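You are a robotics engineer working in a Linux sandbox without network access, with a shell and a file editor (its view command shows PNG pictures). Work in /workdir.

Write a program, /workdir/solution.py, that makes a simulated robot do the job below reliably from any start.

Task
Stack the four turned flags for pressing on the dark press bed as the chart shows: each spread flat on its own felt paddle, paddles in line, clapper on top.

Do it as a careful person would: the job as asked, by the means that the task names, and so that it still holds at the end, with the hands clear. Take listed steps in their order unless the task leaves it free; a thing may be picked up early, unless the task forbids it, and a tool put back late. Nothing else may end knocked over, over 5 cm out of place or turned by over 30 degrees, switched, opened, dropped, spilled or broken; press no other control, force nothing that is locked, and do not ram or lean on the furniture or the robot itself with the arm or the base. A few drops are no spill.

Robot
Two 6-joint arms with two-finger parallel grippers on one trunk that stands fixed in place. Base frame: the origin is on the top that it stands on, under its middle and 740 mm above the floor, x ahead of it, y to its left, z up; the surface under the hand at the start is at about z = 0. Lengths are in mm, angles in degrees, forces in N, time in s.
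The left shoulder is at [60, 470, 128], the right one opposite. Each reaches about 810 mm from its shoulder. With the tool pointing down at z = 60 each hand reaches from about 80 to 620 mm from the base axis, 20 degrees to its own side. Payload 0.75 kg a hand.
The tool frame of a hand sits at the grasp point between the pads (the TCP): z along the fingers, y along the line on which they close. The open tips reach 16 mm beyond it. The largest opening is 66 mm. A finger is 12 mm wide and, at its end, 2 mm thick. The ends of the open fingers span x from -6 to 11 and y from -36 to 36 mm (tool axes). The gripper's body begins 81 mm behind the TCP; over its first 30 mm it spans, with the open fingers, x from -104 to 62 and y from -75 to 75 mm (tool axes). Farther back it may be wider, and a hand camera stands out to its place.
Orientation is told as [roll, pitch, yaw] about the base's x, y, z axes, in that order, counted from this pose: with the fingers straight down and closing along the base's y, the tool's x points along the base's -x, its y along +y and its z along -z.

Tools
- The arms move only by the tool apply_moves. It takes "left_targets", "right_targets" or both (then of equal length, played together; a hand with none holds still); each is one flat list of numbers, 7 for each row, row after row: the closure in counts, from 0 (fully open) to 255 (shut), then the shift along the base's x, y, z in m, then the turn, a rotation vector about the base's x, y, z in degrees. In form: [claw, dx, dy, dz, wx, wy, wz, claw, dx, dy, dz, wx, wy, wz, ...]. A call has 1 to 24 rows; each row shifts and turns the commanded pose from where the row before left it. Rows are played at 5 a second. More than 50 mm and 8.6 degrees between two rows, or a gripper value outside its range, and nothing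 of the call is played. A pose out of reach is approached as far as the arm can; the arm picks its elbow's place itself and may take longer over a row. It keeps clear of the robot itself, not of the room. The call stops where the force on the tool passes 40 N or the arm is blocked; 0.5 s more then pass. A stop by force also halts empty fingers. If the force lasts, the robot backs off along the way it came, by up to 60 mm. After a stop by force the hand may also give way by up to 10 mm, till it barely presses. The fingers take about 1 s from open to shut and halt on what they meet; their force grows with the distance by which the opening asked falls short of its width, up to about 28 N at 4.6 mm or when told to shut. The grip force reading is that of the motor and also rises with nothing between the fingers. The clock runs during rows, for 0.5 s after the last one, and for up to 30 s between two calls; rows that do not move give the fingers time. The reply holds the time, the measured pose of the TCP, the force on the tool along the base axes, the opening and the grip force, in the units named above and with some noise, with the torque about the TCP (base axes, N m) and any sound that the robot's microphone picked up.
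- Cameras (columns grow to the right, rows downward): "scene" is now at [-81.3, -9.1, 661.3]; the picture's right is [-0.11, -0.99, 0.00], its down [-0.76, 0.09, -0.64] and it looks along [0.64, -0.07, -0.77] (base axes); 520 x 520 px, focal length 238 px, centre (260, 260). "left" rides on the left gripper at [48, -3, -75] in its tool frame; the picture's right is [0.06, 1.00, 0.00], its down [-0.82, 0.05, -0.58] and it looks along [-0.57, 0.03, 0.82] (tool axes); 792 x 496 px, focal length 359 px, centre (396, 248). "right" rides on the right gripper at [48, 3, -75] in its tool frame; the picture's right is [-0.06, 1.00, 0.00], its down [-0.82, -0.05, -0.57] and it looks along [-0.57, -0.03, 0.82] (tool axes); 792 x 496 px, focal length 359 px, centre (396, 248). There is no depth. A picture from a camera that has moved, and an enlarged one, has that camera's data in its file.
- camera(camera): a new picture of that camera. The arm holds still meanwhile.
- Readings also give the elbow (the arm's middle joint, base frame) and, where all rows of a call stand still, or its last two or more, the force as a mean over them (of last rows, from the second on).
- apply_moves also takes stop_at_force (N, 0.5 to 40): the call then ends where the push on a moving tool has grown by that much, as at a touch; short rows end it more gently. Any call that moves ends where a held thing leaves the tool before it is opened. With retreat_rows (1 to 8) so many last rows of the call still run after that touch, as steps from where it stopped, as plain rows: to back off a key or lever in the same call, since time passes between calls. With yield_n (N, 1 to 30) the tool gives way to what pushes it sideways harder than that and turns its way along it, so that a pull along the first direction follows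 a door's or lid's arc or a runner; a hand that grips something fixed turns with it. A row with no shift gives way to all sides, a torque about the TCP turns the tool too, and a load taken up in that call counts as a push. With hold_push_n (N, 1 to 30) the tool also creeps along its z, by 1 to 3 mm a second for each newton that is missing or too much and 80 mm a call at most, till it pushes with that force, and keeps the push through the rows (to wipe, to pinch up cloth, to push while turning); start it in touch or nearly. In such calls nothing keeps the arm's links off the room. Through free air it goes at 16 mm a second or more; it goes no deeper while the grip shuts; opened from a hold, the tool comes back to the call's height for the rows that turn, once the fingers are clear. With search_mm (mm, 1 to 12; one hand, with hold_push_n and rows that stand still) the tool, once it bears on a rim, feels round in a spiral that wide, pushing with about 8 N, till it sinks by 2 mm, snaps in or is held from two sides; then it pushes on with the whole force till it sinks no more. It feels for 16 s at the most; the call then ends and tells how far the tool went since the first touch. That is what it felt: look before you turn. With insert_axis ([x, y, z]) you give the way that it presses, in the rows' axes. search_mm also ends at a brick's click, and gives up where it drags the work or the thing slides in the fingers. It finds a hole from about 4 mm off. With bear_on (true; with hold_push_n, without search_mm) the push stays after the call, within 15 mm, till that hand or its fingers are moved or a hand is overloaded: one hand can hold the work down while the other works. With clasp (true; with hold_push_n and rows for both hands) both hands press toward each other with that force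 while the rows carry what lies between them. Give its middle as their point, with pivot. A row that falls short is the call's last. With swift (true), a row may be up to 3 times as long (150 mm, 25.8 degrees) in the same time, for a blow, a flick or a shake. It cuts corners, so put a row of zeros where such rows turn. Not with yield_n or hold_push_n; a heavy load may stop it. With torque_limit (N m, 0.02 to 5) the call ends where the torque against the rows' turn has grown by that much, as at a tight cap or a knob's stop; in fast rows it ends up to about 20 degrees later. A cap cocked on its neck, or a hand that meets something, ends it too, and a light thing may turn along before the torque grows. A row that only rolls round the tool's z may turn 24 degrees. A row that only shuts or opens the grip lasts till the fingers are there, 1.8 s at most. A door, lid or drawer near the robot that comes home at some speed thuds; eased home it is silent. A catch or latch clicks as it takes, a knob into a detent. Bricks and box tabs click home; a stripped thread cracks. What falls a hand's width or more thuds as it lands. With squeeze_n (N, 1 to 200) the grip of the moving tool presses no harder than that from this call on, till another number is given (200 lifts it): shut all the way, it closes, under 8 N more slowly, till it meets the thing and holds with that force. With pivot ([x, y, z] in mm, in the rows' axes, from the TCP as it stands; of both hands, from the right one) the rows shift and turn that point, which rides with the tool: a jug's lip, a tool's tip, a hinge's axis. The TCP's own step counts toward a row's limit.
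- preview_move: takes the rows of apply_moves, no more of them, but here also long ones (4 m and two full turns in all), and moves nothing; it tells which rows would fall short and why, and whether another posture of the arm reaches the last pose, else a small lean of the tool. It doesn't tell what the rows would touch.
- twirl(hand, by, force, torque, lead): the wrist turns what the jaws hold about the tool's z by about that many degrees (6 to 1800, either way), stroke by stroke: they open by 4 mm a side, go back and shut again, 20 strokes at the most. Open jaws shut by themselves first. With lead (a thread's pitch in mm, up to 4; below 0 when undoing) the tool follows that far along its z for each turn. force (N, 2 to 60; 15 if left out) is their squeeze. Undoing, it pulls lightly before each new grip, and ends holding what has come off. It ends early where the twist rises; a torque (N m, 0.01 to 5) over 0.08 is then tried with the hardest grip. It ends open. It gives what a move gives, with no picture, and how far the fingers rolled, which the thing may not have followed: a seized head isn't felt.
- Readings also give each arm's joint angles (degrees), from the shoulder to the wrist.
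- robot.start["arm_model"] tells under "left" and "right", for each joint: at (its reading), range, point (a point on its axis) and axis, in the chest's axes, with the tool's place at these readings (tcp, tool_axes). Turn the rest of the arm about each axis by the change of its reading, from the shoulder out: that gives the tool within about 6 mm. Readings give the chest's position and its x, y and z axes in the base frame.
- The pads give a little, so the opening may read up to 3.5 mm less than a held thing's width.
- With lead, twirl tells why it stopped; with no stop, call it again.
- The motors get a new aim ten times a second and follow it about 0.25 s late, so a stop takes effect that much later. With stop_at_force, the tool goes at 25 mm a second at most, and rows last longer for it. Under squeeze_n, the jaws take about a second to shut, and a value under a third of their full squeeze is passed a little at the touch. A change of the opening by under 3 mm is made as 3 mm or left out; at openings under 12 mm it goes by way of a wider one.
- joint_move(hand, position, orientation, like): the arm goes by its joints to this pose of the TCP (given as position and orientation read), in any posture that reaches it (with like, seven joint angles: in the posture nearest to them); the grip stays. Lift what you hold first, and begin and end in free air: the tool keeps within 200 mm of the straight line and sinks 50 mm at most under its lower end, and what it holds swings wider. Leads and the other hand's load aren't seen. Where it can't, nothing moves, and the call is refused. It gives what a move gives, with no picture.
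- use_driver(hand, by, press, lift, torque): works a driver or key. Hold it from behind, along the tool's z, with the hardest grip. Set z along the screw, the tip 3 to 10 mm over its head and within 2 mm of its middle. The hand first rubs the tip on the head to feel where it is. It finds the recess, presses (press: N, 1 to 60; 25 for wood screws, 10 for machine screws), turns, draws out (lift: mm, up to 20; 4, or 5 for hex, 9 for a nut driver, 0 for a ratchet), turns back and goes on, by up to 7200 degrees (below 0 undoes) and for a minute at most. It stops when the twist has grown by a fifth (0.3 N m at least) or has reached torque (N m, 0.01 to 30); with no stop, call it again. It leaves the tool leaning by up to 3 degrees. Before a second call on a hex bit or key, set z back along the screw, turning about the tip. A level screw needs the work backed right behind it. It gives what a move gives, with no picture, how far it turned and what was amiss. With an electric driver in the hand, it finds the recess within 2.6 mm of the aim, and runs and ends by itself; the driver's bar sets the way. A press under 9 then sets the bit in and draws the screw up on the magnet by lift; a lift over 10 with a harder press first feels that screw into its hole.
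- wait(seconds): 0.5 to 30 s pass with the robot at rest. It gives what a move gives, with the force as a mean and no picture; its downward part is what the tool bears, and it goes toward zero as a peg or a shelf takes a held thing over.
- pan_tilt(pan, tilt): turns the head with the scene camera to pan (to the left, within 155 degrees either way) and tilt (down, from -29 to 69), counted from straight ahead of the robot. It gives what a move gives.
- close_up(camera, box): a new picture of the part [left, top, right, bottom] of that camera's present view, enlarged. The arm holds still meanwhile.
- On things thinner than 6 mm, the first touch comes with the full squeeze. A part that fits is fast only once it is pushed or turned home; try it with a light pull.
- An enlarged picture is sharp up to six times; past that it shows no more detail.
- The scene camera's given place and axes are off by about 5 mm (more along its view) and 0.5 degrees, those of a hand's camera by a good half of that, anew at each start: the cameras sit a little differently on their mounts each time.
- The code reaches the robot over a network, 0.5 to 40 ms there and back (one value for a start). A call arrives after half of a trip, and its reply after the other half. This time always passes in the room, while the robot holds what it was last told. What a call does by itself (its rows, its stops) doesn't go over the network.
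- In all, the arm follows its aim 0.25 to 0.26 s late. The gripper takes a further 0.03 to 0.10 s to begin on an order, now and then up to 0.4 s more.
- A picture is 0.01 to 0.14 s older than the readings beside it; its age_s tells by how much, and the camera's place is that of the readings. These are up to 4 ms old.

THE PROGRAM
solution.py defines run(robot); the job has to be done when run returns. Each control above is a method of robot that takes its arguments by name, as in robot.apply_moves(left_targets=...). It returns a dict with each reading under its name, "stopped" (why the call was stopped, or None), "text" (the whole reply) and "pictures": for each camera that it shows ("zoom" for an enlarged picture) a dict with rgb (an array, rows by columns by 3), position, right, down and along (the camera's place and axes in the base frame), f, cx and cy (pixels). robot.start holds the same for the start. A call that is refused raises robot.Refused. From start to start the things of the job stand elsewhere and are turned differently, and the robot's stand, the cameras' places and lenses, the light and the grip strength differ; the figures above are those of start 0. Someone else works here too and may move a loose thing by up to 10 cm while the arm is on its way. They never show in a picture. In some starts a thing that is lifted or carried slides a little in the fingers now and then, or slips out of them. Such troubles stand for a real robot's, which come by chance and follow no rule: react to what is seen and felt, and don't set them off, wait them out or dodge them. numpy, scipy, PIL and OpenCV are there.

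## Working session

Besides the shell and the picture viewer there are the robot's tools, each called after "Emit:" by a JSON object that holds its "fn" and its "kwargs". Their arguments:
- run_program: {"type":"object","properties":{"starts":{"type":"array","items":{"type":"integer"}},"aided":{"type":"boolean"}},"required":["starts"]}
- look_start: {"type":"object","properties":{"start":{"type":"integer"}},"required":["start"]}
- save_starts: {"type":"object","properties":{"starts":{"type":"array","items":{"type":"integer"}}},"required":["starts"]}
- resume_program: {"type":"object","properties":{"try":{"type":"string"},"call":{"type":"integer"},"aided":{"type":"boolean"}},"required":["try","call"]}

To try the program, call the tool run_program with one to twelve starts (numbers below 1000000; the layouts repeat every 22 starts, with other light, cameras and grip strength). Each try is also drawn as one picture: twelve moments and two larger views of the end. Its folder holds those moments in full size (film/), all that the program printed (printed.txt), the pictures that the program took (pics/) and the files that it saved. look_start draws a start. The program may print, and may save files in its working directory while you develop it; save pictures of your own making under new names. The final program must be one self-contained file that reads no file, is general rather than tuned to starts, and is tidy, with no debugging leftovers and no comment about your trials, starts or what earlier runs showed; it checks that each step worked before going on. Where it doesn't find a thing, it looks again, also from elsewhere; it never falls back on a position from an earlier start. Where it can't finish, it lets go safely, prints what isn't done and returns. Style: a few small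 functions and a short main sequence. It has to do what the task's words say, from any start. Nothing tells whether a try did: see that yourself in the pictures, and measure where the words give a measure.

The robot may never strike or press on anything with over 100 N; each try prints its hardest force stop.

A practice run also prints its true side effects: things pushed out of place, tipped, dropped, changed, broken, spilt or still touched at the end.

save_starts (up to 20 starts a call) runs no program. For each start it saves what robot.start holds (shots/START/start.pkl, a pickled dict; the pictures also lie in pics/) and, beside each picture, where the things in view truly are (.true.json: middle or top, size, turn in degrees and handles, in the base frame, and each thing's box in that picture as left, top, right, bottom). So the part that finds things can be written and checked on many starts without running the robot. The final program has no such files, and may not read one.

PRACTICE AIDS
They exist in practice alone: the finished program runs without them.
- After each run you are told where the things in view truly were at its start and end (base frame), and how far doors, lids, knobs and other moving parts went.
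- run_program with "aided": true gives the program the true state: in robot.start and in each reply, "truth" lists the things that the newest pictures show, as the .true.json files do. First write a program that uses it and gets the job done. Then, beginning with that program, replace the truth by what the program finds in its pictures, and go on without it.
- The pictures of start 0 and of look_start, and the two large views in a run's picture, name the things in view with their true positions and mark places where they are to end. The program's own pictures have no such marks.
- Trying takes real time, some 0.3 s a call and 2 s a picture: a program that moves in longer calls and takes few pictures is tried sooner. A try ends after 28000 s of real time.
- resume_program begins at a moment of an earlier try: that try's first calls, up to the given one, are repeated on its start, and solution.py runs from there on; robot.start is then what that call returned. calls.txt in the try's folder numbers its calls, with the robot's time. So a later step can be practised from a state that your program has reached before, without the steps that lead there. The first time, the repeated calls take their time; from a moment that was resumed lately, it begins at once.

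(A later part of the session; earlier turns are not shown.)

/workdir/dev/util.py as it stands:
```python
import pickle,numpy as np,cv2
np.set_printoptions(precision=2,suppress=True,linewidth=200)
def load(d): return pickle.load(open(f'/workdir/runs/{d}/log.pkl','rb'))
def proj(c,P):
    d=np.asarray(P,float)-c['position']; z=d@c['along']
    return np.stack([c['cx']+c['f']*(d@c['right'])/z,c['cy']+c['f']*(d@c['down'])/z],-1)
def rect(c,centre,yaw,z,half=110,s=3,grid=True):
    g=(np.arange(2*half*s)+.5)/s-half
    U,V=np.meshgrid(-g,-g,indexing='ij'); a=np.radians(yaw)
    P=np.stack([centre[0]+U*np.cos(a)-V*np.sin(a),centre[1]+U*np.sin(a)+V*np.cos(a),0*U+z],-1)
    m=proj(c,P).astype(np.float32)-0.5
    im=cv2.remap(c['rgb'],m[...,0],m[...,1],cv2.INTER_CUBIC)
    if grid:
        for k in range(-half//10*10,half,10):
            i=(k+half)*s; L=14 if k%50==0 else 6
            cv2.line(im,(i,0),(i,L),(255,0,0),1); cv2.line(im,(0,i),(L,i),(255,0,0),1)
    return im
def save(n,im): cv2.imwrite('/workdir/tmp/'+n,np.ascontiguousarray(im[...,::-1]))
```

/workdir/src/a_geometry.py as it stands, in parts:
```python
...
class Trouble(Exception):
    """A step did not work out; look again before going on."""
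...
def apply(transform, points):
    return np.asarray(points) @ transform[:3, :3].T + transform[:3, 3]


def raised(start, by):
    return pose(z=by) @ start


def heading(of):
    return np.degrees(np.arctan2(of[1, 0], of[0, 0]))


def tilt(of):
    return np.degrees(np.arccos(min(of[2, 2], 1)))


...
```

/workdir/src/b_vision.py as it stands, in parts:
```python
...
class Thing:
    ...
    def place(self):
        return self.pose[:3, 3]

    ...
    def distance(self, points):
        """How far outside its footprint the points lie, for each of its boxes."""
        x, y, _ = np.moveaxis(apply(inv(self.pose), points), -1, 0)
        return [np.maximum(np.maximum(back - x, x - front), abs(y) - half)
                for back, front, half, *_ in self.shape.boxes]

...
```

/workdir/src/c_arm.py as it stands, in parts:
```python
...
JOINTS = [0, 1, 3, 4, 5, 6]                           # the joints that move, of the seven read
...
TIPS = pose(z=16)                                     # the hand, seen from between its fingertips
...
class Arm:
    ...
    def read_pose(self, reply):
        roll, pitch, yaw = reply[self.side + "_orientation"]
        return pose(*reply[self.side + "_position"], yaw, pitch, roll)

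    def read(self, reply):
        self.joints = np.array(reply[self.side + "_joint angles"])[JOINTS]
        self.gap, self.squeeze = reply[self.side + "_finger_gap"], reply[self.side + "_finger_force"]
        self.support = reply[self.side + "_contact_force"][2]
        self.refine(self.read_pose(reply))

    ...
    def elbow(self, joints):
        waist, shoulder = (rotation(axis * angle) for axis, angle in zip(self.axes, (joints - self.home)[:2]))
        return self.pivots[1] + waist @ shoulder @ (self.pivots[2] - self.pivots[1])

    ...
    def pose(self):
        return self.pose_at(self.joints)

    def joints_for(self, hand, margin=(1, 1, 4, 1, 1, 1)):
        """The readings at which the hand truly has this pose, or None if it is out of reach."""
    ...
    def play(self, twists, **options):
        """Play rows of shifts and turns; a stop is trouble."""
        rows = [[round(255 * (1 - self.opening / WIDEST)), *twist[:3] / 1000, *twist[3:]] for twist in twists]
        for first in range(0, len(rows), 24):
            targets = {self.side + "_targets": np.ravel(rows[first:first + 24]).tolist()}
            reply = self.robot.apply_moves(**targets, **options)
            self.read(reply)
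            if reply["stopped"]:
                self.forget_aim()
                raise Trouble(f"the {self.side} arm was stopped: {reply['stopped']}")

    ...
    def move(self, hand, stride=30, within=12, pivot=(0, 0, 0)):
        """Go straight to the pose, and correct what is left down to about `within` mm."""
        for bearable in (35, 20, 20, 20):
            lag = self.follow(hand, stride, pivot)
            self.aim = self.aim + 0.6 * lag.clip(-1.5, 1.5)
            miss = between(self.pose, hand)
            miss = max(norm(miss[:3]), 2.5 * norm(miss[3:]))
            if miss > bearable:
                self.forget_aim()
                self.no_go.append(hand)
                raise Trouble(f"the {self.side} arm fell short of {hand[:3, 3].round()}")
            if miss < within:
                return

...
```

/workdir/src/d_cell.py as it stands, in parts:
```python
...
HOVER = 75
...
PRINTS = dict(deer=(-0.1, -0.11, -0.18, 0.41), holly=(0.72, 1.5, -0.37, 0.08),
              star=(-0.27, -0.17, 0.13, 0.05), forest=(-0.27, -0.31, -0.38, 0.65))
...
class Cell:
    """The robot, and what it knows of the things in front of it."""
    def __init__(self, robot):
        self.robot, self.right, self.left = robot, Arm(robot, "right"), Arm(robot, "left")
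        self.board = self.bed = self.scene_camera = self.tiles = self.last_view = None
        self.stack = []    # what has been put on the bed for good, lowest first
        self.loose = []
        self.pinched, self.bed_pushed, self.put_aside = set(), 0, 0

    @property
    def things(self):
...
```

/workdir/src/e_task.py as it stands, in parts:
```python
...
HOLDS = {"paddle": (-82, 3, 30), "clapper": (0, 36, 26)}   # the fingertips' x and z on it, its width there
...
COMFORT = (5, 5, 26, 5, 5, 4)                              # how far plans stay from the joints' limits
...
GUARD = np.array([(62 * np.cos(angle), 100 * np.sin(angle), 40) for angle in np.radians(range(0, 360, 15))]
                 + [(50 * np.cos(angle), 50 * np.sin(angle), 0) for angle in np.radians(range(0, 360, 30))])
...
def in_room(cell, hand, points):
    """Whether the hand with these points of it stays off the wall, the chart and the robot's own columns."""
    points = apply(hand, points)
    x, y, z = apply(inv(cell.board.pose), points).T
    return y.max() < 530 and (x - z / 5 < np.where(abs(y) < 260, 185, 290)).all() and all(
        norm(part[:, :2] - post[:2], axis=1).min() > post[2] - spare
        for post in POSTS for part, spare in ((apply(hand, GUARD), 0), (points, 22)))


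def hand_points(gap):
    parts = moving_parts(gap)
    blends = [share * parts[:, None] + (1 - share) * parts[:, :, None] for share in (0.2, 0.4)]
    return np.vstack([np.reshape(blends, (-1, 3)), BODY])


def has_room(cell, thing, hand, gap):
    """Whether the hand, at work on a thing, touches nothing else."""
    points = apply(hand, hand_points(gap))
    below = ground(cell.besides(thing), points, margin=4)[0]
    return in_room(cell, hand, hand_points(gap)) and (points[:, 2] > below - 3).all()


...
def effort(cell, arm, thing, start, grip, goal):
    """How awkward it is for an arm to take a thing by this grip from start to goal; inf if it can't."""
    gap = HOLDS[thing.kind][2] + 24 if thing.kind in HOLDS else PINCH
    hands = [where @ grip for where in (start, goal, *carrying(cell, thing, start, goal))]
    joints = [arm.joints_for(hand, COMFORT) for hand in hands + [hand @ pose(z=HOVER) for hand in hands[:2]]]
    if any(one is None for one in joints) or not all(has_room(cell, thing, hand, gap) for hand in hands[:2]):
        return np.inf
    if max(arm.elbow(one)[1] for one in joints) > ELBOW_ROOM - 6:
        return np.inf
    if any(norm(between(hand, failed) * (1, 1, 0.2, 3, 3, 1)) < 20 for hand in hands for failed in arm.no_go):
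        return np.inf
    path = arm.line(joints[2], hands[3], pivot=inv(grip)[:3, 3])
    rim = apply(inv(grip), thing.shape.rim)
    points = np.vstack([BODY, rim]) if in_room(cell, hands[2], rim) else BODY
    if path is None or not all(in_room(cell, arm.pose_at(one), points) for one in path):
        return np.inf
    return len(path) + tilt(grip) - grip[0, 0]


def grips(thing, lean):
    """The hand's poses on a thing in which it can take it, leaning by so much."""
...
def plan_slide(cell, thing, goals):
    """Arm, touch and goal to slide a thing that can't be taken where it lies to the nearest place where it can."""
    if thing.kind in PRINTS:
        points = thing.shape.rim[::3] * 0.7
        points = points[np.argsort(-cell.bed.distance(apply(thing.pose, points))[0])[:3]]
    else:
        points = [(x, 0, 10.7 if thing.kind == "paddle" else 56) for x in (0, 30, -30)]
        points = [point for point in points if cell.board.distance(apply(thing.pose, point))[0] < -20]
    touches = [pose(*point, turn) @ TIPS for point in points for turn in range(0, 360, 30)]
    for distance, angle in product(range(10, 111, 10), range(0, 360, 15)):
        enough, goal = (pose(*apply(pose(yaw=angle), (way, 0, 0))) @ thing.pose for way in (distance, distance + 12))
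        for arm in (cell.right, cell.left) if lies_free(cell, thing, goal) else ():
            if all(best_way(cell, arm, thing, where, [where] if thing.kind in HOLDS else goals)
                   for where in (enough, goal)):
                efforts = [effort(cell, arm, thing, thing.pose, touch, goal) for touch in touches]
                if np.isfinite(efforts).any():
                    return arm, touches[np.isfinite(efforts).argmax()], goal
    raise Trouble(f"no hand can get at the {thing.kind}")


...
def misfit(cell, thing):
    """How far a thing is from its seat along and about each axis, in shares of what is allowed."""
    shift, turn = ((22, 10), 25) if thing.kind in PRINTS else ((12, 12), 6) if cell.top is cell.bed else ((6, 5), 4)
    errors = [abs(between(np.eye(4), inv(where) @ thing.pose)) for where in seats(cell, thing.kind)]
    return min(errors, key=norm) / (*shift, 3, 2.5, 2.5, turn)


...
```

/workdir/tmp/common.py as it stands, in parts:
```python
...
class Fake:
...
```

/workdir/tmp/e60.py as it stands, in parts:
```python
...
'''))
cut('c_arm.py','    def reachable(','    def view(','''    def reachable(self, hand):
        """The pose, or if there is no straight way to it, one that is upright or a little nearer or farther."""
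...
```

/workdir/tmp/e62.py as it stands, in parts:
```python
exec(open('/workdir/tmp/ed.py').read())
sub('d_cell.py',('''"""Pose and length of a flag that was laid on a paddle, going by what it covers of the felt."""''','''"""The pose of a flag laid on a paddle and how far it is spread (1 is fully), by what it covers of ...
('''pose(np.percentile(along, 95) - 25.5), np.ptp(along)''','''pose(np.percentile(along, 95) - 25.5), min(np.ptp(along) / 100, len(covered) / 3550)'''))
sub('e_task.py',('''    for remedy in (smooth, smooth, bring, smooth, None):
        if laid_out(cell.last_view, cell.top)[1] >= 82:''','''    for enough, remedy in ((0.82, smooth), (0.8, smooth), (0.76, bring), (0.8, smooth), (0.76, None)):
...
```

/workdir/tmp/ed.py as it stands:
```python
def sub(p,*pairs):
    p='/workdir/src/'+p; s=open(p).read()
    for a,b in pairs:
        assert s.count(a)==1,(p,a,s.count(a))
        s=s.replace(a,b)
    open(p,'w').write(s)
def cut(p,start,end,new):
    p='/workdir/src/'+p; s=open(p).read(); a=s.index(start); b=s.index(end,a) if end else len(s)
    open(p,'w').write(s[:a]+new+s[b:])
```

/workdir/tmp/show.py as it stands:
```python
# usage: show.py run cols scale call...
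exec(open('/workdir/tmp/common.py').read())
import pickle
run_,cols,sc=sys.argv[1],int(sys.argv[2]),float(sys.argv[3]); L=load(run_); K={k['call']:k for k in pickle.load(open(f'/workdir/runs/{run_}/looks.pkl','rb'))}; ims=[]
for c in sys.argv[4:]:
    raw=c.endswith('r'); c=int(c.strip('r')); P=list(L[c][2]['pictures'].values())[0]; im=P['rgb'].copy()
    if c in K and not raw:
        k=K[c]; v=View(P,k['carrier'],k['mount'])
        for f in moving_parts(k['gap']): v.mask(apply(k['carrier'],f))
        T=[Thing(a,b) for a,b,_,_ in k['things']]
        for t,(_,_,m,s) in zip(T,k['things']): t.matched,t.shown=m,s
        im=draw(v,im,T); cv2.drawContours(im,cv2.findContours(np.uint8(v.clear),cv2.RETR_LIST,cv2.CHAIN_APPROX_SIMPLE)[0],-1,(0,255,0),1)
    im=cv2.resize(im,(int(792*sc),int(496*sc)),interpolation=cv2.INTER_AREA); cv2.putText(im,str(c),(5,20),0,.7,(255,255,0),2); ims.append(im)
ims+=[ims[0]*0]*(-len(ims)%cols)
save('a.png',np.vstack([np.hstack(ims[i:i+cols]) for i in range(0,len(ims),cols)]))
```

View /workdir/runs/057_start10898/pics/000_scene.png

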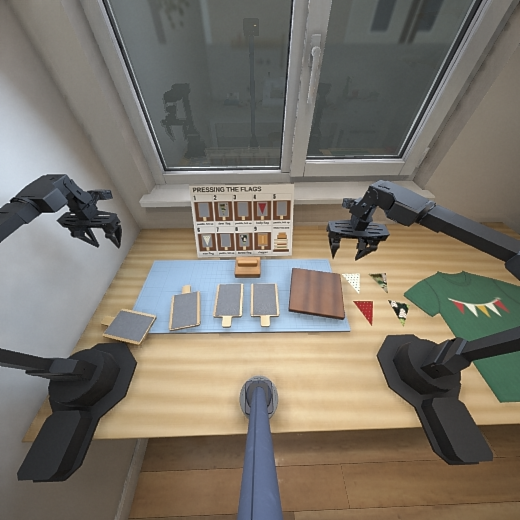

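```bash
cd /workdir && cat > tmp/p1.py <<'E'
exec(open('/workdir/tmp/common.py').read())
import pickle
r='057_start10898'; L=load(r); K=pickle.load(open(f'/workdir/runs/{r}/looks.pkl','rb'))
c=Cell(Fake(L)); k=K[-1]; T=[Thing(a,b) for a,b,_,_ in k['things']]
c.board,c.bed,c.stack,c.loose=T[0],T[1],[t for t in T[2:] if t.place[2]>30],[t for t in T[2:] if t.place[2]<30]
t=[x for x in c.loose if x.kind=='paddle'][0]; arm=c.left; print(t.place,heading(t.pose),c.board.place)
def why(grip,gap=54):
    h=t.pose@grip; J=[arm.joints_for(x,COMFORT) for x in (h,h@pose(z=HOVER),raised(h,30))]; J0=arm.joints_for(h)
    P=apply(h,hand_points(gap))
    return [j is not None for j in J],None if J0 is None else J0.round().tolist(),None if J0 is None else round(arm.elbow(J0)[1]),'ymax',P[:,1].max().round(),'guard',norm(apply(h,GUARD)[:,:2]-(60,470),axis=1).min().round(),'pts',norm(P[:,:2]-(60,470),axis=1).min().round(),has_room(c,t,h,gap)
for lean in (0,12,24,35):
    for g in grips(t,lean): print(lean,round(heading(g)),round(g[2,0],1),*why(g))
for x in (0,30,50,-30):
    print(x,c.board.distance(apply(t.pose,(x,0,10))))
    for turn in range(0,360,60): print('  ',turn,*why(pose(x,0,10.7,turn)@TIPS))
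print(arm.limits.T)
E
python3 tmp/p1.py | cut -c1-170
```

```text
[202.3 429.5  12. ] -103.06632118886995 [335.4  69.5   0. ]
0 0 0.0 [False, True, True] [-14.0, -23.0, 154.0, -0.0, 49.0, -117.0] 456 ymax 587.0 guard 75.0 pts 77.0 False
0 180 0.0 [False, True, True] [-14.0, -23.0, 154.0, 0.0, 49.0, 63.0] 456 ymax 628.0 guard 75.0 pts 74.0 False
12 0 -0.2 [False, True, False] [1.0, -25.0, 156.0, -16.0, 47.0, -92.0] 471 ymax 568.0 guard 71.0 pts 70.0 False
12 0 0.2 [True, True, True] [-26.0, -16.0, 149.0, 11.0, 55.0, -137.0] 458 ymax 607.0 guard 85.0 pts 73.0 False
12 180 -0.2 [True, True, True] [-27.0, -16.0, 150.0, 11.0, 55.0, 43.0] 458 ymax 647.0 guard 85.0 pts 81.0 False
12 180 0.2 [False, True, False] [1.0, -25.0, 157.0, -16.0, 47.0, 88.0] 471 ymax 608.0 guard 71.0 pts 71.0 False
24 0 -0.4 [False, True, False] [16.0, -23.0, 158.0, -32.0, 51.0, -65.0] 487 ymax 551.0 guard 66.0 pts 65.0 False
24 0 0.4 [True, True, True] [-35.0, -8.0, 145.0, 18.0, 63.0, -149.0] 481 ymax 625.0 guard 96.0 pts 77.0 False
24 180 -0.4 [True, True, True] [-36.0, -8.0, 145.0, 18.0, 63.0, 30.0] 481 ymax 662.0 guard 96.0 pts 96.0 False
24 180 0.4 [False, True, False] [16.0, -23.0, 158.0, -32.0, 51.0, 115.0] 488 ymax 585.0 guard 66.0 pts 66.0 False
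35 0 -0.6 [False, True, False] [29.0, -16.0, 159.0, -42.0, 56.0, -45.0] 484 ymax 534.0 guard 63.0 pts 63.0 False
35 0 0.6 [True, True, True] [-41.0, 1.0, 140.0, 21.0, 70.0, -157.0] 512 ymax 637.0 guard 108.0 pts 90.0 False
35 180 -0.6 [True, True, True] [-41.0, 1.0, 140.0, 21.0, 70.0, 23.0] 512 ymax 670.0 guard 108.0 pts 113.0 False
35 180 0.6 [False, True, False] [29.0, -17.0, 159.0, -42.0, 56.0, 135.0] 484 ymax 562.0 guard 63.0 pts 63.0 False
0 [np.float64(-21.282943040128146)]
   0 [False, True, True] [16.0, -28.0, 156.0, -0.0, 53.0, -87.0] 495 ymax 507.0 guard 48.0 pts 61.0 False
   60 [False, True, True] [16.0, -28.0, 156.0, -0.0, 53.0, -27.0] 495 ymax 527.0 guard 80.0 pts 70.0 False
   120 [False, True, True] [16.0, -29.0, 156.0, 0.0, 53.0, 33.0] 495 ymax 532.0 guard 77.0 pts 63.0 False
   180 [False, True, True] [16.0, -29.0, 156.0, 0.0, 53.0, 93.0] 495 ymax 548.0 guard 48.0 pts 61.0 False
   240 [False, True, True] [16.0, -29.0, 156.0, 0.0, 53.0, 153.0] 495 ymax 555.0 guard 80.0 pts 29.0 False
   300 [False, True, True] [16.0, -28.0, 156.0, -0.0, 53.0, -147.0] 495 ymax 520.0 guard 77.0 pts 21.0 False
30 [np.float64(-16.86434780063385)]
   0 [False, True, True] [27.0, -27.0, 155.0, -0.0, 52.0, -76.0] 509 ymax 478.0 guard 55.0 pts 62.0 False
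   60 [False, True, True] [27.0, -27.0, 155.0, -0.0, 52.0, -16.0] 509 ymax 497.0 guard 88.0 pts 80.0 True
   120 [False, True, True] [27.0, -27.0, 155.0, 0.0, 52.0, 44.0] 509 ymax 502.0 guard 74.0 pts 57.0 False
   180 [False, True, True] [27.0, -27.0, 155.0, 0.0, 52.0, 104.0] 509 ymax 519.0 guard 55.0 pts 61.0 False
   240 [False, True, True] [27.0, -27.0, 155.0, 0.0, 52.0, 164.0] 509 ymax 526.0 guard 88.0 pts 54.0 False
   300 [False, True, True] [27.0, -27.0, 155.0, -0.0, 52.0, -136.0] 509 ymax 491.0 guard 74.0 pts 32.0 False
50 [np.float64(-12.535869854749592)]
   0 [False, True, True] [34.0, -26.0, 154.0, -0.0, 52.0, -69.0] 513 ymax 458.0 guard 66.0 pts 69.0 False
   60 [False, True, True] [34.0, -26.0, 154.0, -0.0, 52.0, -9.0] 513 ymax 478.0 guard 97.0 pts 87.0 True
   120 [False, True, True] [34.0, -26.0, 154.0, 0.0, 52.0, 51.0] 514 ymax 483.0 guard 77.0 pts 61.0 False
   180 [False, True, True] [34.0, -26.0, 154.0, 0.0, 52.0, 111.0] 514 ymax 499.0 guard 66.0 pts 67.0 False
   240 [False, False, False] [34.0, -26.0, 154.0, -0.0, 52.0, 171.0] 514 ymax 507.0 guard 97.0 pts 58.0 False
   300 [False, True, True] [34.0, -26.0, 154.0, -0.0, 52.0, -129.0] 513 ymax 471.0 guard 77.0 pts 49.0 False
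-30 [np.float64(8.006041698370211)]
   0 [False, True, True] [4.0, -28.0, 155.0, -0.0, 53.0, -99.0] 477 ymax 536.0 guard 52.0 pts 61.0 False
   60 [False, True, True] [4.0, -28.0, 155.0, -0.0, 53.0, -39.0] 477 ymax 556.0 guard 76.0 pts 58.0 False
   120 [False, True, True] [4.0, -28.0, 156.0, 0.0, 53.0, 21.0] 477 ymax 561.0 guard 84.0 pts 77.0 True
   180 [False, True, True] [4.0, -28.0, 156.0, 0.0, 53.0, 81.0] 477 ymax 577.0 guard 52.0 pts 61.0 False
   240 [False, True, True] [4.0, -28.0, 156.0, 0.0, 53.0, 141.0] 477 ymax 585.0 guard 76.0 pts 22.0 False
   300 [False, True, True] [4.0, -28.0, 155.0, -0.0, 53.0, -159.0] 477 ymax 549.0 guard 84.0 pts 41.0 False
[[-175. -104.    2. -175. -105. -175.]
 [ 175.   70.  178.  175.  126.  175.]]
```

```bash
cd /workdir && awk '$1>=165' runs/057_start10232/dev.txt | grep -E "xx move |xx take|xx add|move_rigid|slide|survey|DONE|hold|clear_|  look|   move" | grep -v "xx move_rigid\|xx add_layer the left" | sed 's/boa([^)]*) bed([^)]*)//' | awk '/look|   move/{l[++n]=$0; next} /xx move |xx take/{for(i=n-2;i<=n;i++)print l[i]} {print}' | cut -c1-200 | head -70
```

```text
176 t208 DONE paddle 5
193 t230   hold gap 2.6
203 t244 DONE star 6
203 t244 move_rigid left paddle (239 379 12|8 t0.0) grip (-80 0 18|0 t35.0) to (282 0 12|0 t0.0)
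205 t250     move l (203 373 92|8 t35.0) n1 [-2.1  0.1 -4.   0.3  0.5 -0.2] F [2. 0. 4.]
206 t250   look l [-0.9 -0.   1.4 -0.   0.1  0. ] 219/239 paddle 173/173 (239 379 12|8 t0.5) err[3 2 -0|-1] T0 
207 t251     move l (174 369 70|8 t35.0) n1 [-7.8 -0.1 -7.4  0.2  0.4  0.1] F [ 7. -1. -1.]
209 t252   xx move the left arm fell short of [174. 369.  51.]
214 t256 survey stack 6  pad(334 -265 36|-42 t0.0) dee(354 -285 47|-39 t0.0) pad(334 -267 49|-42 t0.0) hol(351 -277 60|-44 t0.0) pad(333 -266 62|-42 t0.0) sta(346 -277 73|-45 t0.0) pad(239 379 12|9 t0
214 t256 move_rigid left paddle (239 379 12|9 t0.0) grip (-80 -0 18|180 t35.0) to (282 0 12|0 t0.0)
216 t273     move l (202 374 92|-171 t35.0) n2 [-1.8 -0.  -1.7 -0.1  0.5 -0.4] F [ 2. -0.  4.]
217 t273   look l [ 3.4  1.2 -2.  -0.1  0.1 -0.1] 217/243 paddle 72/79 (236 378 13|8 t0.8) err[-0 2 1|-1] T0 
219 t275     move l (170 369 70|-172 t35.0) n2 [-9.4 -1.5 -6.4  0.1  0.5 -0.2] F [ 8. -3. -1.]
221 t276   xx move the left arm fell short of [170. 369.  51.]
227 t286 survey stack 6  pad(334 -265 36|-42 t0.0) dee(354 -285 47|-39 t0.0) pad(334 -267 49|-42 t0.0) hol(351 -277 60|-44 t0.0) pad(333 -266 62|-42 t0.0) sta(346 -277 73|-45 t0.0) pad(239 379 12|9 t0
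227 t286 slide left paddle (239 379 12|9 t0.0) grip (30 0 27|0 t0.0) to (261 379 12|9 t0.0)
242 t308 move_rigid left paddle (249 378 12|8 t0.0) grip (-80 0 19|0 t24.0) to (282 0 12|0 t0.0)
243 t310     move l (200 371 100|8 t24.0) n1 [-2.   1.9 -0.7  0.2  0.6  0.1] F [ 7. -3. -1.]
244 t310   look l [-3.   0.2  0.8  0.  -0.3 -0.3] 227/254 paddle 174/174 (245 379 11|8 t0.5) err[7 3 -1|-0] T0 
245 t311     move l (176 370 70|8 t24.0) n1 [-6.9  0.8 -9.  -0.1 -0.2 -0.1] F [1. 1. 5.]
247 t313   xx move the left arm fell short of [176. 370.  54.]
252 t316 survey stack 6  pad(334 -265 36|-42 t0.0) dee(354 -285 47|-39 t0.0) pad(334 -267 49|-42 t0.0) hol(351 -277 60|-44 t0.0) pad(333 -266 62|-42 t0.0) sta(346 -277 73|-45 t0.0) pad(242 379 12|9 t0
252 t316 slide left paddle (242 379 12|9 t0.0) grip (30 0 27|0 t0.0) to (274 379 12|9 t0.0)
268 t341 move_rigid left paddle (262 379 12|8 t0.0) grip (-80 -0 19|180 t24.0) to (282 0 12|0 t0.0)
273 t352     move l (187 370 54|-173 t24.0) n1 [-0.   1.1  0.1  0.1  0.   0.3] F [ 1. -1.  5.]
274 t352   look l [-1.2 -0.6  0.2  0.1  0.1  0.1] 204/231 paddle 56/65 (256 379 12|8 t0.2) err[3 2 0|-0] T0 
279 t357     move l (176 368 31|-172 t24.0) n4 [ -5.8  -0.2 -15.9  -0.1  -0.1   0.6] F [-1. -1.  2.]
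280 t358   xx take_hold the fingers didn't get hold of the paddle
280 t358   xx add_layer the fingers didn't get hold of the paddle
289 t371 survey stack 6  pad(334 -265 36|-42 t0.0) dee(354 -285 47|-39 t0.0) pad(334 -267 49|-42 t0.0) hol(351 -277 60|-44 t0.0) pad(333 -266 62|-42 t0.0) sta(346 -277 73|-45 t0.0) pad(255 380 12|8 t0
289 t371 slide left paddle (255 380 12|8 t0.0) grip (0 0 27|0 t0.0) to (277 380 12|8 t0.0)
304 t393 move_rigid left paddle (268 379 12|8 t0.0) grip (-81 0 19|0 t12.0) to (282 0 12|0 t0.0)
307 t396     move l (189 370 56|7 t12.0) n1 [ 0.6  0.7 -0.6  0.  -0.1 -0.3] F [1. 1. 5.]
308 t396   look l [-1.   0.5 -0.3  0.  -0.1  0.1] 213/242 paddle 147/167 (264 380 11|7 t0.3) err[7 2 -1|-1] T0 
313 t400     move l (183 369 31|7 t12.0) n4 [ -1.   -0.9 -10.8  -0.2  -0.2  -0. ] F [-0. -0.  3.]
314 t402   xx take_hold the fingers didn't get hold of the paddle
314 t402   xx add_layer the fingers didn't get hold of the paddle
321 t408 survey stack 6  pad(334 -265 36|-42 t0.0) dee(354 -285 47|-39 t0.0) pad(334 -267 49|-42 t0.0) hol(351 -277 60|-44 t0.0) pad(333 -266 62|-42 t0.0) sta(346 -277 73|-45 t0.0) pad(261 380 12|8 t0
321 t408 move_rigid left paddle (261 380 12|8 t0.0) grip (-80 -0 19|180 t24.0) to (282 0 12|0 t0.0)
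333 t431   hold gap 29.0
356 t456 move_rigid right paddle (282 -0 12|0 t0.0) grip (-82 0 19|0 t0.0) to (333 -266 75|-42 t0.0)
364 t466   hold gap 29.0
382 t483 DONE paddle 7
394 t500   hold gap 3.3
404 t514 DONE forest 8
404 t514 move_rigid right clapper (447 5 12|89 t0.0) grip (-7 0 52|0 t24.0) to (332 -265 88|138 t0.0)
412 t523   hold gap 23.5
431 t541 move_rigid right clapper (338 -269 88|138 t0.0) grip (0 0 52|0 t0.0) to (332 -265 88|138 t0.0)
434 t544     move r (338 -263 165|139 t0.0) n1 [ 0.1 -0.7 -8.2 -0.4  0.7 -0.2] F [4. 5. 3.]
435 t544   look r [-0.7  3.3  0.6 -0.2  0.   0.4] 409/481 clapper 41/53 (338 -267 88|140 t0.0) err[4 -1 -1|2] T0 
439 t548     move r (338 -267 140|140 t0.0) n3 [ 0.8 -0.1  1.4  0.1 -0.3  0.1] F [ 0.  1. -4.]
440 t549   xx take_hold the fingers didn't get hold of the clapper
440 t549   xx add_layer the fingers didn't get hold of the clapper
448 t559 survey stack 8  pad(334 -265 36|-42 t0.0) dee(354 -285 47|-39 t0.0) pad(334 -267 49|-42 t0.0) hol(351 -277 60|-44 t0.0) pad(333 -266 62|-42 t0.0) sta(346 -277 73|-45 t0.0) pad(332 -265 75|-42
450 t582   xx add_layer something juts out of the stack
455 t586 survey stack 9  pad(334 -265 36|-42 t0.0) dee(354 -285 47|-39 t0.0) pad(334 -267 49|-42 t0.0) hol(351 -277 60|-44 t0.0) pad(333 -266 62|-42 t0.0) sta(346 -277 73|-45 t0.0) pad(332 -265 75|-42
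```

```bash
cd /workdir && awk '$1>=404 && $1<=450' runs/057_start10232/dev.txt | grep -v "step\|survey" | cut -c1-150 | uniq -f2; python3 - <<'E'
exec(open('/workdir/tmp/common.py').read())
L=load('057_start10232')
for i in range(438,443): print(i,L[i][0],L[i][2].get('right_finger_gap'),L[i][2].get('right_finger_force'))
E
python3 tmp/show.py 057_start10232 2 0.7 431 437 450 411
```

```text
404 t514   look r [ 1.6  1.  -0.4  0.1 -0.  -0.2] 521/600 forest 59/66 (344 -273 86|-41 t0.0) err[1 3 -2|1] T 1.0
404 t514   RES forest [[47, -36, 13], [48, 37, 14], [-48, 0, 14]] 1.0 59/66
404 t514   seated True [1.  1.9 0.  0.  0.  1. ]
404 t514   length 92 (18 1 11|-1 t0.0)
404 t514 DONE forest 8
404 t514 move_rigid right clapper (447 5 12|89 t0.0) grip (-7 0 52|0 t24.0) to (332 -265 88|138 t0.0)
405 t518     move r (446 -32 133|89 t24.0) n1 [-0.1  0.2  3.2  0.4 -0.1 -0.1] F [-11. -10.  -4.]
406 t518   look r [ 4.   0.2 -0.7  0.1 -0.  -0. ] 391/435 clapper 57/63 (447 6 12|89 t0.0) err[2 2 0|-0] T0 
407 t518     move r (447 -11 113|89 t24.0) n1 [ 0.8 -0.8  1.3  0.3 -0.1  0. ] F [-11. -11.  -3.]
408 t519     move r (447 -11 87|89 t24.0) n1 [ 0.2 -1.2 -0.9  0.1  0.1 -0.3] F [2. 2. 3.]
409 t519   look r [ 2.2  0.8  1.2  0.1  0.  -0. ] 389/431 clapper 51/59 (447 6 12|89 t0.0) err[2 2 -0|-0] T0 
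411 t522     move r (447 -0 64|89 t24.0) n1 [-0.2  0.8  1.2  0.3  0.1 -0.2] F [-11. -11.  -0.]
412 t523   hold gap 23.5
413 t524     move r (448 1 168|89 t24.3) n1 [-0.4 -0.   7.3  0.5 -0.3  0.1] F [-12. -13.  -8.]
414 t524   look r [ 1.2  0.5 -0.3  0.   0.1 -0. ] 272/314 clapper 51/59 (450 7 108|89 t0.1) err[3 4 -1|-0] T1 
414 t524   grip change [0. 0. 0. 0. 0. 0.] gap 23.5
415 t528     move r (336 -269 168|138 t24.0) n1 [-1.9 -0.6 -3.  -0.2 -0.7  0.3] F [ 8.  5. -1.]
416 t528   look r [ 1.7  2.5 -0.4  0.1  0.1 -0.1] 253/295 clapper 51/59 (335 -263 119|138 t0.9) err[-1 2 -0|-0] T1 
416 t528   grip change [0. 0. 0. 0. 0. 0.] gap 23.5
419 t531     move r (336 -269 154|138 t24.0) n3 [ 0.2  0.1  1.4  0.2 -0.1 -0.2] F [-0. -2. -0.]
420 t531   look r [ 1.4  1.8  0.1  0.1  0.1 -0.1] 263/305 clapper 51/59 (333 -264 101|138 t0.2) err[-1 2 -0|0] T0 
420 t531   grip change [0. 0. 0. 0. 0. 0.] gap 23.5
422 t532     move r (336 -269 149|138 t24.0) n2 [ 0.6 -0.2 -1.  -0.2 -0.1  0. ] F [2. 2. 1.]
427 t537     press (336 -269 140|138 t24.0) gap 23.5 F [-3.9, -2.2, -1.8]
429 t540     move r (354 -285 195|138 t24.1) n1 [ 0.2 -1.9 -2.8 -0.2  0.1 -0.1] F [-1.  0. -5.]
431 t541   look r [ -5.9   2.3 -12.    0.2   0.6   0.1] 354/420 clapper 44/56 (338 -269 88|138 t0.1) err[4 -3 -1|0] T0 
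431 t541   seated False [   6.7    1.2    0.     0.     0.  -180. ]
431 t541 move_rigid right clapper (338 -269 88|138 t0.0) grip (0 0 52|0 t0.0) to (332 -265 88|138 t0.0)
432 t542     move r (338 -269 215|138 t0.0) n1 [-0.4  0.2 -3.  -0.8 -0.3  0.2] F [ 1. -1. -4.]
433 t542   look r [ -2.7   5.6 -12.   -1.7   0.5   1.2] 413/507 clapper 37/61 (338 -263 88|139 t0.0) err[4 3 -1|1] T0 
434 t544     move r (338 -263 165|139 t0.0) n1 [ 0.1 -0.7 -8.2 -0.4  0.7 -0.2] F [4. 5. 3.]
435 t544   look r [-0.7  3.3  0.6 -0.2  0.   0.4] 409/481 clapper 41/53 (338 -267 88|140 t0.0) err[4 -1 -1|2] T0 
439 t548     move r (338 -267 140|140 t0.0) n3 [ 0.8 -0.1  1.4  0.1 -0.3  0.1] F [ 0.  1. -4.]
440 t549   xx take_hold the fingers didn't get hold of the clapper
440 t549   xx move_rigid the fingers didn't get hold of the clapper
440 t549   xx add_layer the fingers didn't get hold of the clapper
442 t552     move r (338 -267 201|140 t0.1) n1 [-0.  -0.4  1.  -0.1  0.   0. ] F [-1.  0. -4.]
445 t559     move r (340 -450 290|0 t0.0) n2 [ 1.2  0.  -1.7 -0.2  0.5  0.1] F [ 0.  0. -6.]
448 t559   seated True [   5.8    2.7    0.     0.     0.  -177.6]
448 t559 inspect clapper
449 t582     move r (280 -219 198|-42 t0.0) n1 [-1.2  1.6  0.  -0.3 -0.1  0.2] F [-5. -6. -3.]
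450 t582   look r [ 8.8 -6.4 -7.7  0.1  0.2 -0.6] 214/520 clapper 51/84 (330 -261 88|139 t0.0) err[-4 5 -1|1] T0 
450 t582   seated True [  -4.4    2.     0.     0.     0.  -178.9]
450 t582   xx add_layer something juts out of the stack
438 apply_moves 49.5 0.1
439 apply_moves 49.5 0.1
440 apply_moves 0.0 20.3
441 apply_moves 29.9 0.1
442 apply_moves 29.9 0.1Traceback (most recent call last):
  File "/workdir/tmp/show.py", line 6, in <module>
    raw=c.endswith('r'); c=int(c.strip('r')); P=list(L[c][2]['pictures'].values())[0]; im=P['rgb'].copy()
                                                ~~~~~~~~~~~~~~~~~~~~~~~~~~~~~~~~~~^^^
IndexError: list index out of range
```

```bash
cd /workdir && grep -h -A14 "move_rigid.*clapper" runs/05[1-7]*/dev.txt | grep "hold gap" | awk '{print $5}' | sort -n | tr '\n' ' '
```

```text
23.4 23.4 23.4 23.4 23.4 23.4 23.4 23.4 23.4 23.4 23.4 23.4 23.5 23.5 23.5 23.5 23.5 23.5 23.5 23.5 23.5 23.5 23.5 23.5 23.5 23.6 23.6 23.6 23.6 23.6 23.6 23.6 23.6 23.6 23.6 23.6 23.6 23.6 23.6 23.6 23.6 23.6 23.6 23.7 23.7 23.7 23.7 23.7 23.7 23.7 23.7 23.7 23.7 23.7 23.7 23.7 23.7 23.7 23.7 23.7 23.7 23.7 23.7 23.7 23.7 23.8 23.8 23.8 23.8 23.8 23.8 
```

```bash
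cd /workdir && python3 tmp/show.py 057_start10232 2 0.8 420 431 433 435
```

```text
(no output)
```

View /workdir/tmp/a.png

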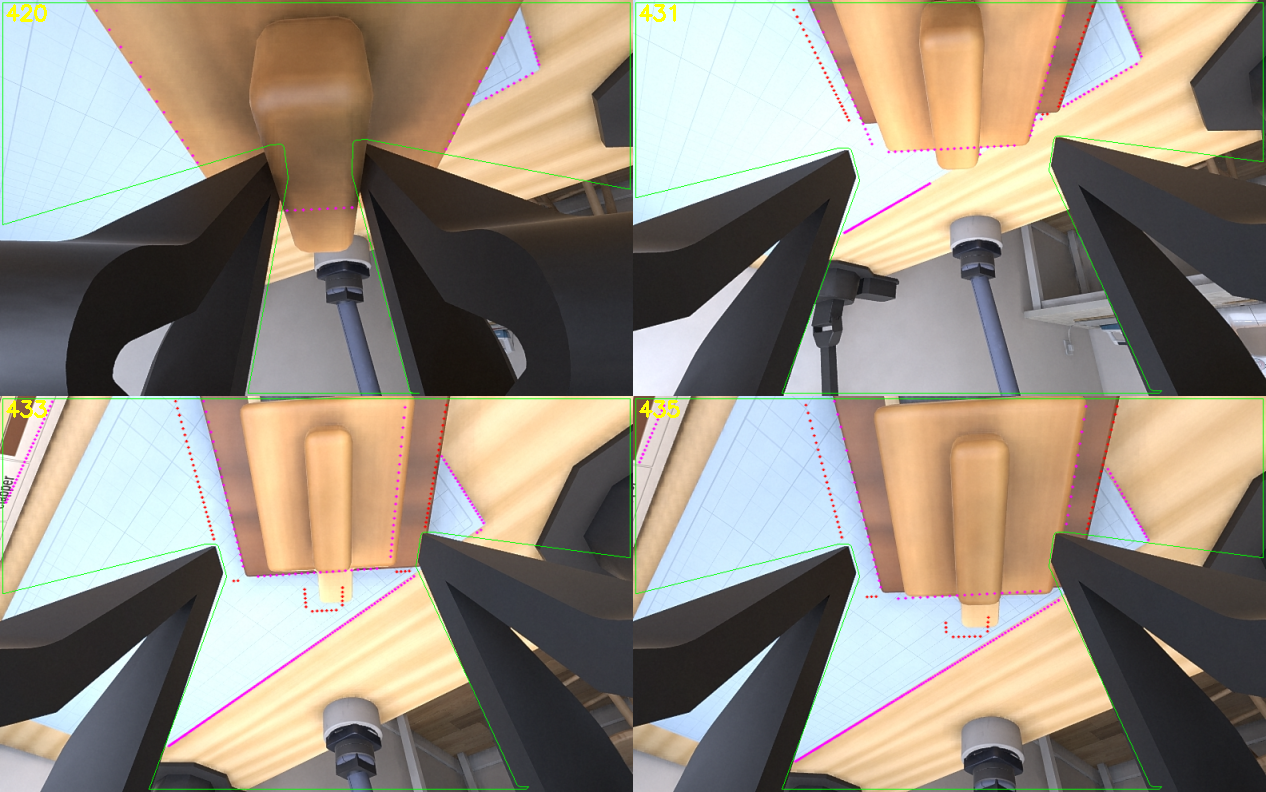

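```bash
cd /workdir && cat > tmp/p2.py <<'E'
exec(open('/workdir/tmp/common.py').read())
import pickle,re,os
OUT=[]
for d in sorted(glob.glob('/workdir/runs/0[2-5]*/dev.txt')):
    run_=d.split('/')[3]
    if run_<'032' or not os.path.exists(d.replace('dev.txt','log.pkl')): continue
    txt=open(d).read(); bad=set()
    for l in txt.split('\n'):
        if 'xx move ' in l and 'fell short' in l: bad.add(int(l.split()[0]))
        m=re.match(r'(\d+) t\d+ +move . \(.*\) n4 \[(.*)\] F',l)
        if m and norm(np.array(m[2].split(),float)[:3])>6: bad.add(int(m[1]))
    L=load(run_)
    for i,(n,k,r) in enumerate(L):
        if n!='apply_moves': continue
        for side,s in (('left',1),('right',-1)):
            if side+'_targets' in k:
                roll,pitch,yaw=r[side+'_orientation']; h=pose(*r[side+'_position'],yaw,pitch,roll)
                if norm(h[:2,3]-(60,470*s))<215: OUT.append((run_,i,side,h,r[side+'_finger_gap'],np.array(r[side+'_joint angles'])[JOINTS],i in bad))
pickle.dump(OUT,open('/workdir/tmp/p2.pkl','wb'))
E
python3 tmp/p2.py; cat > tmp/p3.py <<'E'
exec(open('/workdir/tmp/common.py').read())
import pickle
OUT=pickle.load(open('/workdir/tmp/p2.pkl','rb')); R=[]
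for run_,i,side,h,gap,j,bad in OUT:
    post=(60,470 if side=='left' else -470); R.append((norm(apply(h,GUARD)[:,:2]-post,axis=1).min(),norm(apply(h,hand_points(gap))[:,:2]-post,axis=1).min(),bad,run_,i,side[0],h[:3,3].round().tolist(),round(heading(h)),round(tilt(h)),j.round().astype(int).tolist()))
print(len(R))
for r in R:
    if r[2]: print('BAD %.0f %.0f'%r[:2],*r[3:])
seen=set()
for r in sorted(R,key=lambda r:r[0]):
    if not r[2] and r[3] not in seen and len(seen)<12: seen.add(r[3]); print('ok %.0f %.0f'%r[:2],*r[3:])
E
python3 tmp/p3.py
```

```text
1935
BAD 103 109 057_start10232 209 l [179.0, 375.0, 73.0] 4 33 [22, -8, 138, 13, 81, 20]
BAD 98 70 057_start10232 221 l [174.0, 375.0, 75.0] -175 33 [22, -10, 139, 13, 81, -159]
BAD 93 91 057_start10232 247 l [178.0, 373.0, 72.0] 5 23 [27, -16, 142, 10, 75, 26]
BAD 91 55 057_start10232 279 l [175.0, 372.0, 44.0] -176 22 [27, -12, 145, 11, 68, -155]
BAD 89 79 057_start10232 313 l [184.0, 373.0, 40.0] 3 11 [32, -18, 149, 5, 59, 32]
ok 40 67 039_start8 633 r [196.0, -504.0, 157.0] 77 2 [-11, -43, 139, -2, 83, -88]
ok 42 70 040_start9 86 r [197.0, -508.0, 100.0] 76 2 [-12, -39, 148, -3, 70, -87]
ok 44 70 040_start8 426 r [198.0, -508.0, 102.0] 78 2 [-12, -38, 148, -2, 71, -89]
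ok 47 79 040_start10 171 r [201.0, -503.0, 100.0] 71 2 [-14, -36, 147, 1, 71, -86]
ok 49 82 039_start12 390 r [203.0, -502.0, 158.0] 69 1 [-12, -40, 137, -1, 84, -81]
ok 50 83 040_start12 430 r [202.0, -505.0, 101.0] 69 2 [-13, -36, 146, 0, 72, -83]
ok 72 102 036_start29 60 r [225.0, -508.0, 38.0] 69 1 [-14, -22, 152, 1, 51, -84]
ok 74 72 037_start8 214 l [226.0, 494.0, 129.0] -100 2 [-8, -33, 139, 0, 76, -108]
ok 74 68 039_start10 561 r [203.0, -394.0, 156.0] 86 1 [27, -37, 136, 1, 81, -60]
ok 79 107 033_start3 62 r [234.0, -512.0, 84.0] 73 1 [-13, -29, 146, -1, 62, -86]
ok 79 109 033_start7 84 r [232.0, -512.0, 84.0] 69 1 [-15, -28, 145, 2, 63, -85]
ok 80 96 051_start52 195 l [231.0, 498.0, 56.0] -99 2 [-10, -24, 148, 1, 57, -110]
```

```bash
cd /workdir && python3 - <<'E'
exec(open('/workdir/tmp/common.py').read())
L=load('057_start10232')
for i in (207,208,209,276,277,278,279,311,312,313,329,330,331,332):
    n,k,r=L[i]
    if n!='apply_moves': continue
    t=np.array(k['left_targets']).reshape(-1,7); print(i,len(t),(t[:,1:4].sum(0)*1000),r['left_position'],r['left_orientation'],r['left_contact_force'],r['left_elbow'],'|',' '.join(l for l in r['text'].split('\n') if ':' not in l[:22] or 'short' in l or 'note' in l.lower())[:150])
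print(L[209][2]['text'][:400])
E
```

```text
207 2 [-27.6  -4.6 -21.9] [179.6, 375.2, 73.6] [1.1, 33.2, 4.3] [7.2, -1.2, -1.1] [74.9, 464.1, 433.0] | left hand out of reach, approached as far as the arm can: row 2 (row 2: the arm would meet the robot's body; short by 7.0 mm and 0.0 degrees) left joi
208 1 [ -5.3   0.  -26.3] [179.2, 375.1, 73.4] [1.1, 33.1, 4.2] [7.5, -2.4, -1.0] [74.9, 464.1, 433.0] | left hand out of reach, approached as far as the arm can: row 1 (row 1: the arm would meet the robot's body; short by 27.0 mm and 2.0 degrees) left jo
209 1 [-5.  -0.3 -5.3] [179.1, 375.2, 73.3] [1.1, 33.1, 4.2] [6.7, -0.9, -1.0] [74.9, 464.1, 433.0] | left hand out of reach, approached as far as the arm can: row 1 (row 1: the arm would meet the robot's body; short by 7.0 mm and 1.0 degrees) left joi
276 3 [ -9.6  -0.8 -23. ] [175.8, 372.2, 44.6] [-1.7, -22.1, -176.6] [2.1, -0.1, 5.0] [56.0, 472.1, 434.0] | left hand out of reach, approached as far as the arm can: row 2 (row 2: the arm would meet the robot's body; short by 11.0 mm and 0.0 degrees) left jo
277 2 [-5.5 -0.1 -5.3] [175.3, 372.1, 44.3] [-1.7, -22.3, -176.5] [1.6, -0.4, 1.8] [57.1, 472.1, 434.1] | left hand out of reach, approached as far as the arm can: row 2 (row 2: the arm would meet the robot's body; short by 9.0 mm and 0.0 degrees) left joi
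278 2 [-5.5  0.1 -5.3] [175.2, 372.0, 44.0] [-1.7, -22.3, -176.5] [0.4, -0.1, 1.9] [57.1, 472.1, 434.1] | left hand out of reach, approached as far as the arm can: row 1 (row 1: the arm would meet the robot's body; short by 4.0 mm and 1.0 degrees) left joi
279 2 [-5.4  0.2 -5.3] [174.9, 372.2, 43.8] [-1.8, -22.4, -176.5] [-0.7, -0.8, 2.0] [57.1, 472.1, 434.1] | left hand out of reach, approached as far as the arm can: row 1 (row 1: the arm would meet the robot's body; short by 3.0 mm and 1.0 degrees) left joi
311 2 [-4.3  1.1 -5.7] [184.0, 373.1, 39.7] [2.0, 10.5, 3.3] [-0.4, -0.4, 3.3] [29.0, 490.1, 431.9] | left hand out of reach, approached as far as the arm can: row 2 (row 2: the arm would meet the robot's body; short by 5.0 mm and 0.0 degrees) left joi
312 2 [-4.   1.2 -5.6] [183.8, 373.2, 39.7] [2.0, 10.5, 3.3] [1.3, 0.1, 2.4] [29.0, 490.1, 431.9] | left hand out of reach, approached as far as the arm can: row 1 (row 1: the arm would meet the robot's body; short by 4.0 mm and 1.0 degrees) left joi
313 2 [-3.8  1.1 -5.5] [183.6, 373.3, 39.6] [2.1, 10.5, 3.3] [-0.1, -0.1, 2.8] [29.0, 490.1, 431.9] | left hand out of reach, approached as far as the arm can: row 1 (row 1: the arm would meet the robot's body; short by 3.0 mm and 1.0 degrees) left joi
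329 3 [-10.3  -2.  -23.5] [176.1, 371.3, 31.3] [-1.1, -22.8, -176.1] [2.5, 0.4, 5.5] [69.9, 465.0, 434.1] | left hand out of reach, approached as far as the arm can: row 3 (row 3: the arm would meet the robot's body; short by 3.0 mm and 0.0 degrees) left joi
330 1 [-1.3  0.1 -1.7] [175.9, 371.4, 31.1] [-1.1, -22.8, -176.1] [2.1, 1.1, 4.7] [69.9, 465.0, 434.1] | left joints allow a turn about the tool's z of: [10.0, 0.0]
331 1 [-1.2  0.  -1.6] [175.7, 371.5, 31.0] [-1.1, -22.9, -176.1] [1.5, -0.3, 5.1] [69.9, 465.0, 434.1] | left joints allow a turn about the tool's z of: [10.0, 0.0]
332 1 [-1.  -0.1 -1.3] [175.9, 371.4, 30.9] [-1.1, -22.9, -176.1] [1.2, 0.5, 4.8] [69.9, 465.0, 434.1] | left joints allow a turn about the tool's z of: [10.0, 0.0]
time_s: 252.4
left_position: [179.1, 375.2, 73.3]
left_orientation: [1.1, 33.1, 4.2]
left_contact_force: [6.7, -0.9, -1.0]
left_ft_torque: [0.1, 0.23, -0.13]
left_finger_gap: 66.0
left_finger_force: 0.0
left_joint angles: [21.6, -8.2, 0.0, 138.3, 13.0, 81.1, 19.9]
left_elbow: [74.9, 464.1, 433.0]
left hand out of reach, approached as far as the arm can: row 1 (row 1: the arm would meet the robot's
```

```bash
cd /workdir && cat > tmp/e63.py <<'E'
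exec(open('/workdir/tmp/ed.py').read())
sub('c_arm.py',('for bearable in (35, 20, 20, 20):','for bearable in (35, 20, 20, within + 7):'))
sub('d_cell.py',('''        self.pinched, self.bed_pushed, self.put_aside = set(), 0, 0
''','''        self.pinched, self.bed_pushed, self.put_aside = set(), 0, 0
        self.leeway = 0    # how much nearer to itself the robot may plan, when nothing else is left
'''))
sub('e_task.py',
('''        norm(part[:, :2] - post[:2], axis=1).min() > post[2] - spare
''','''        norm(part[:, :2] - post[:2], axis=1).min() > post[2] - spare - cell.leeway
'''),
('''    joints = [arm.joints_for(hand, COMFORT) for hand in hands + [hand @ pose(z=HOVER) for hand in hands[:2]]]
''','''    margin = np.subtract(COMFORT, (0, 0, cell.leeway / 3, 0, 0, 0))
    joints = [arm.joints_for(hand, margin) for hand in hands + [hand @ pose(z=HOVER) for hand in hands[:2]]]
'''),
('''    for distance, angle in product(range(10, 111, 10), range(0, 360, 15)):
        enough, goal = (pose(*apply(pose(yaw=angle), (way, 0, 0))) @ thing.pose for way in (distance, distance + 12))
''','''    for more, least, angle in product((30, 12) if thing.kind in HOLDS else [12], range(10, 111, 10), range(0, 360, 15)):
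        enough, goal = (pose(*apply(pose(yaw=angle), (way, 0, 0))) @ thing.pose for way in (least, least + more))
'''),
('''    raise Trouble(f"no hand can get at the {thing.kind}")''','''    cell.leeway = min(cell.leeway + 8, 24)
    raise Trouble(f"no hand can get at the {thing.kind}")'''),
('''    shift, turn = ((22, 10), 25) if thing.kind in PRINTS else ((12, 12), 6) if cell.top is cell.bed else ((6, 5), 4)
''','''    in_line = thing.kind == "paddle" and cell.top is not cell.bed
    shift, turn = ((22, 10), 25) if thing.kind in PRINTS else ((6, 5), 4) if in_line else ((12, 10), 6)
'''))
E
python3 tmp/e63.py; ls shots | tr '\n' ' '; cat tmp/rs.py | head -30
```

```text
0 1 10 11 12 13 14 15 16 17 18 19 2 22 23 24 25 26 27 28 29 3 30 31 32 33 34 35 36 37 38 39 4 40 41 5 6 7 8 9 # replay a survey of a run: rs.py run call(last close-up) [nstack]
exec(open('/workdir/tmp/common.py').read())
import pickle
r,call=sys.argv[1],int(sys.argv[2]); L=load(r); K=pickle.load(open(f'/workdir/runs/{r}/looks.pkl','rb'))
if L[0][2]['time_s']<1: F=Fake(L); c=Cell(F); c.survey()
else:
    S=pickle.load(open('/workdir/tmp/res.pkl','rb')); F=Fake(L); F.start=S['start']; c=Cell(F); c.scene_camera,c.tiles=S['cam'],S['tiles']
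k=[k for k in K if k['call']<=call][-1]; T=[Thing(a,b,CREASED[a] if a in PRINTS and b[2,3]>20 else None) for a,b,_,_ in k['things']]; n=int(sys.argv[3])
c.board,c.bed,c.stack=T[0],T[1],T[2:2+n]; c.pinched={t.kind for t in T if t.kind in PRINTS and t.place[2]>20}
F.z=[L[i][2] for i in (call-2,call-1,call)]; rgb=mosaic([L[i] for i in (call-2,call-1,call)])['rgb']
_f=find
def find(view,things,kind,height,*a,**k):
    R=_f(view,things,kind,height,*a,**k)
    if R: print(' find',kind,round(height),[(t.place.round().astype(int).tolist(),round(heading(t.pose)),round(tilt(t.pose)),int(t.matched),int(t.shown)) for t in R])
    return R
c.survey(); print(len(c.stack),[t.kind[:3] for t in c.loose],c.juts_out())
save('a.png',cv2.resize(draw(c.last_view,rgb,c.things),None,fx=.85,fy=.85,interpolation=cv2.INTER_AREA))
```

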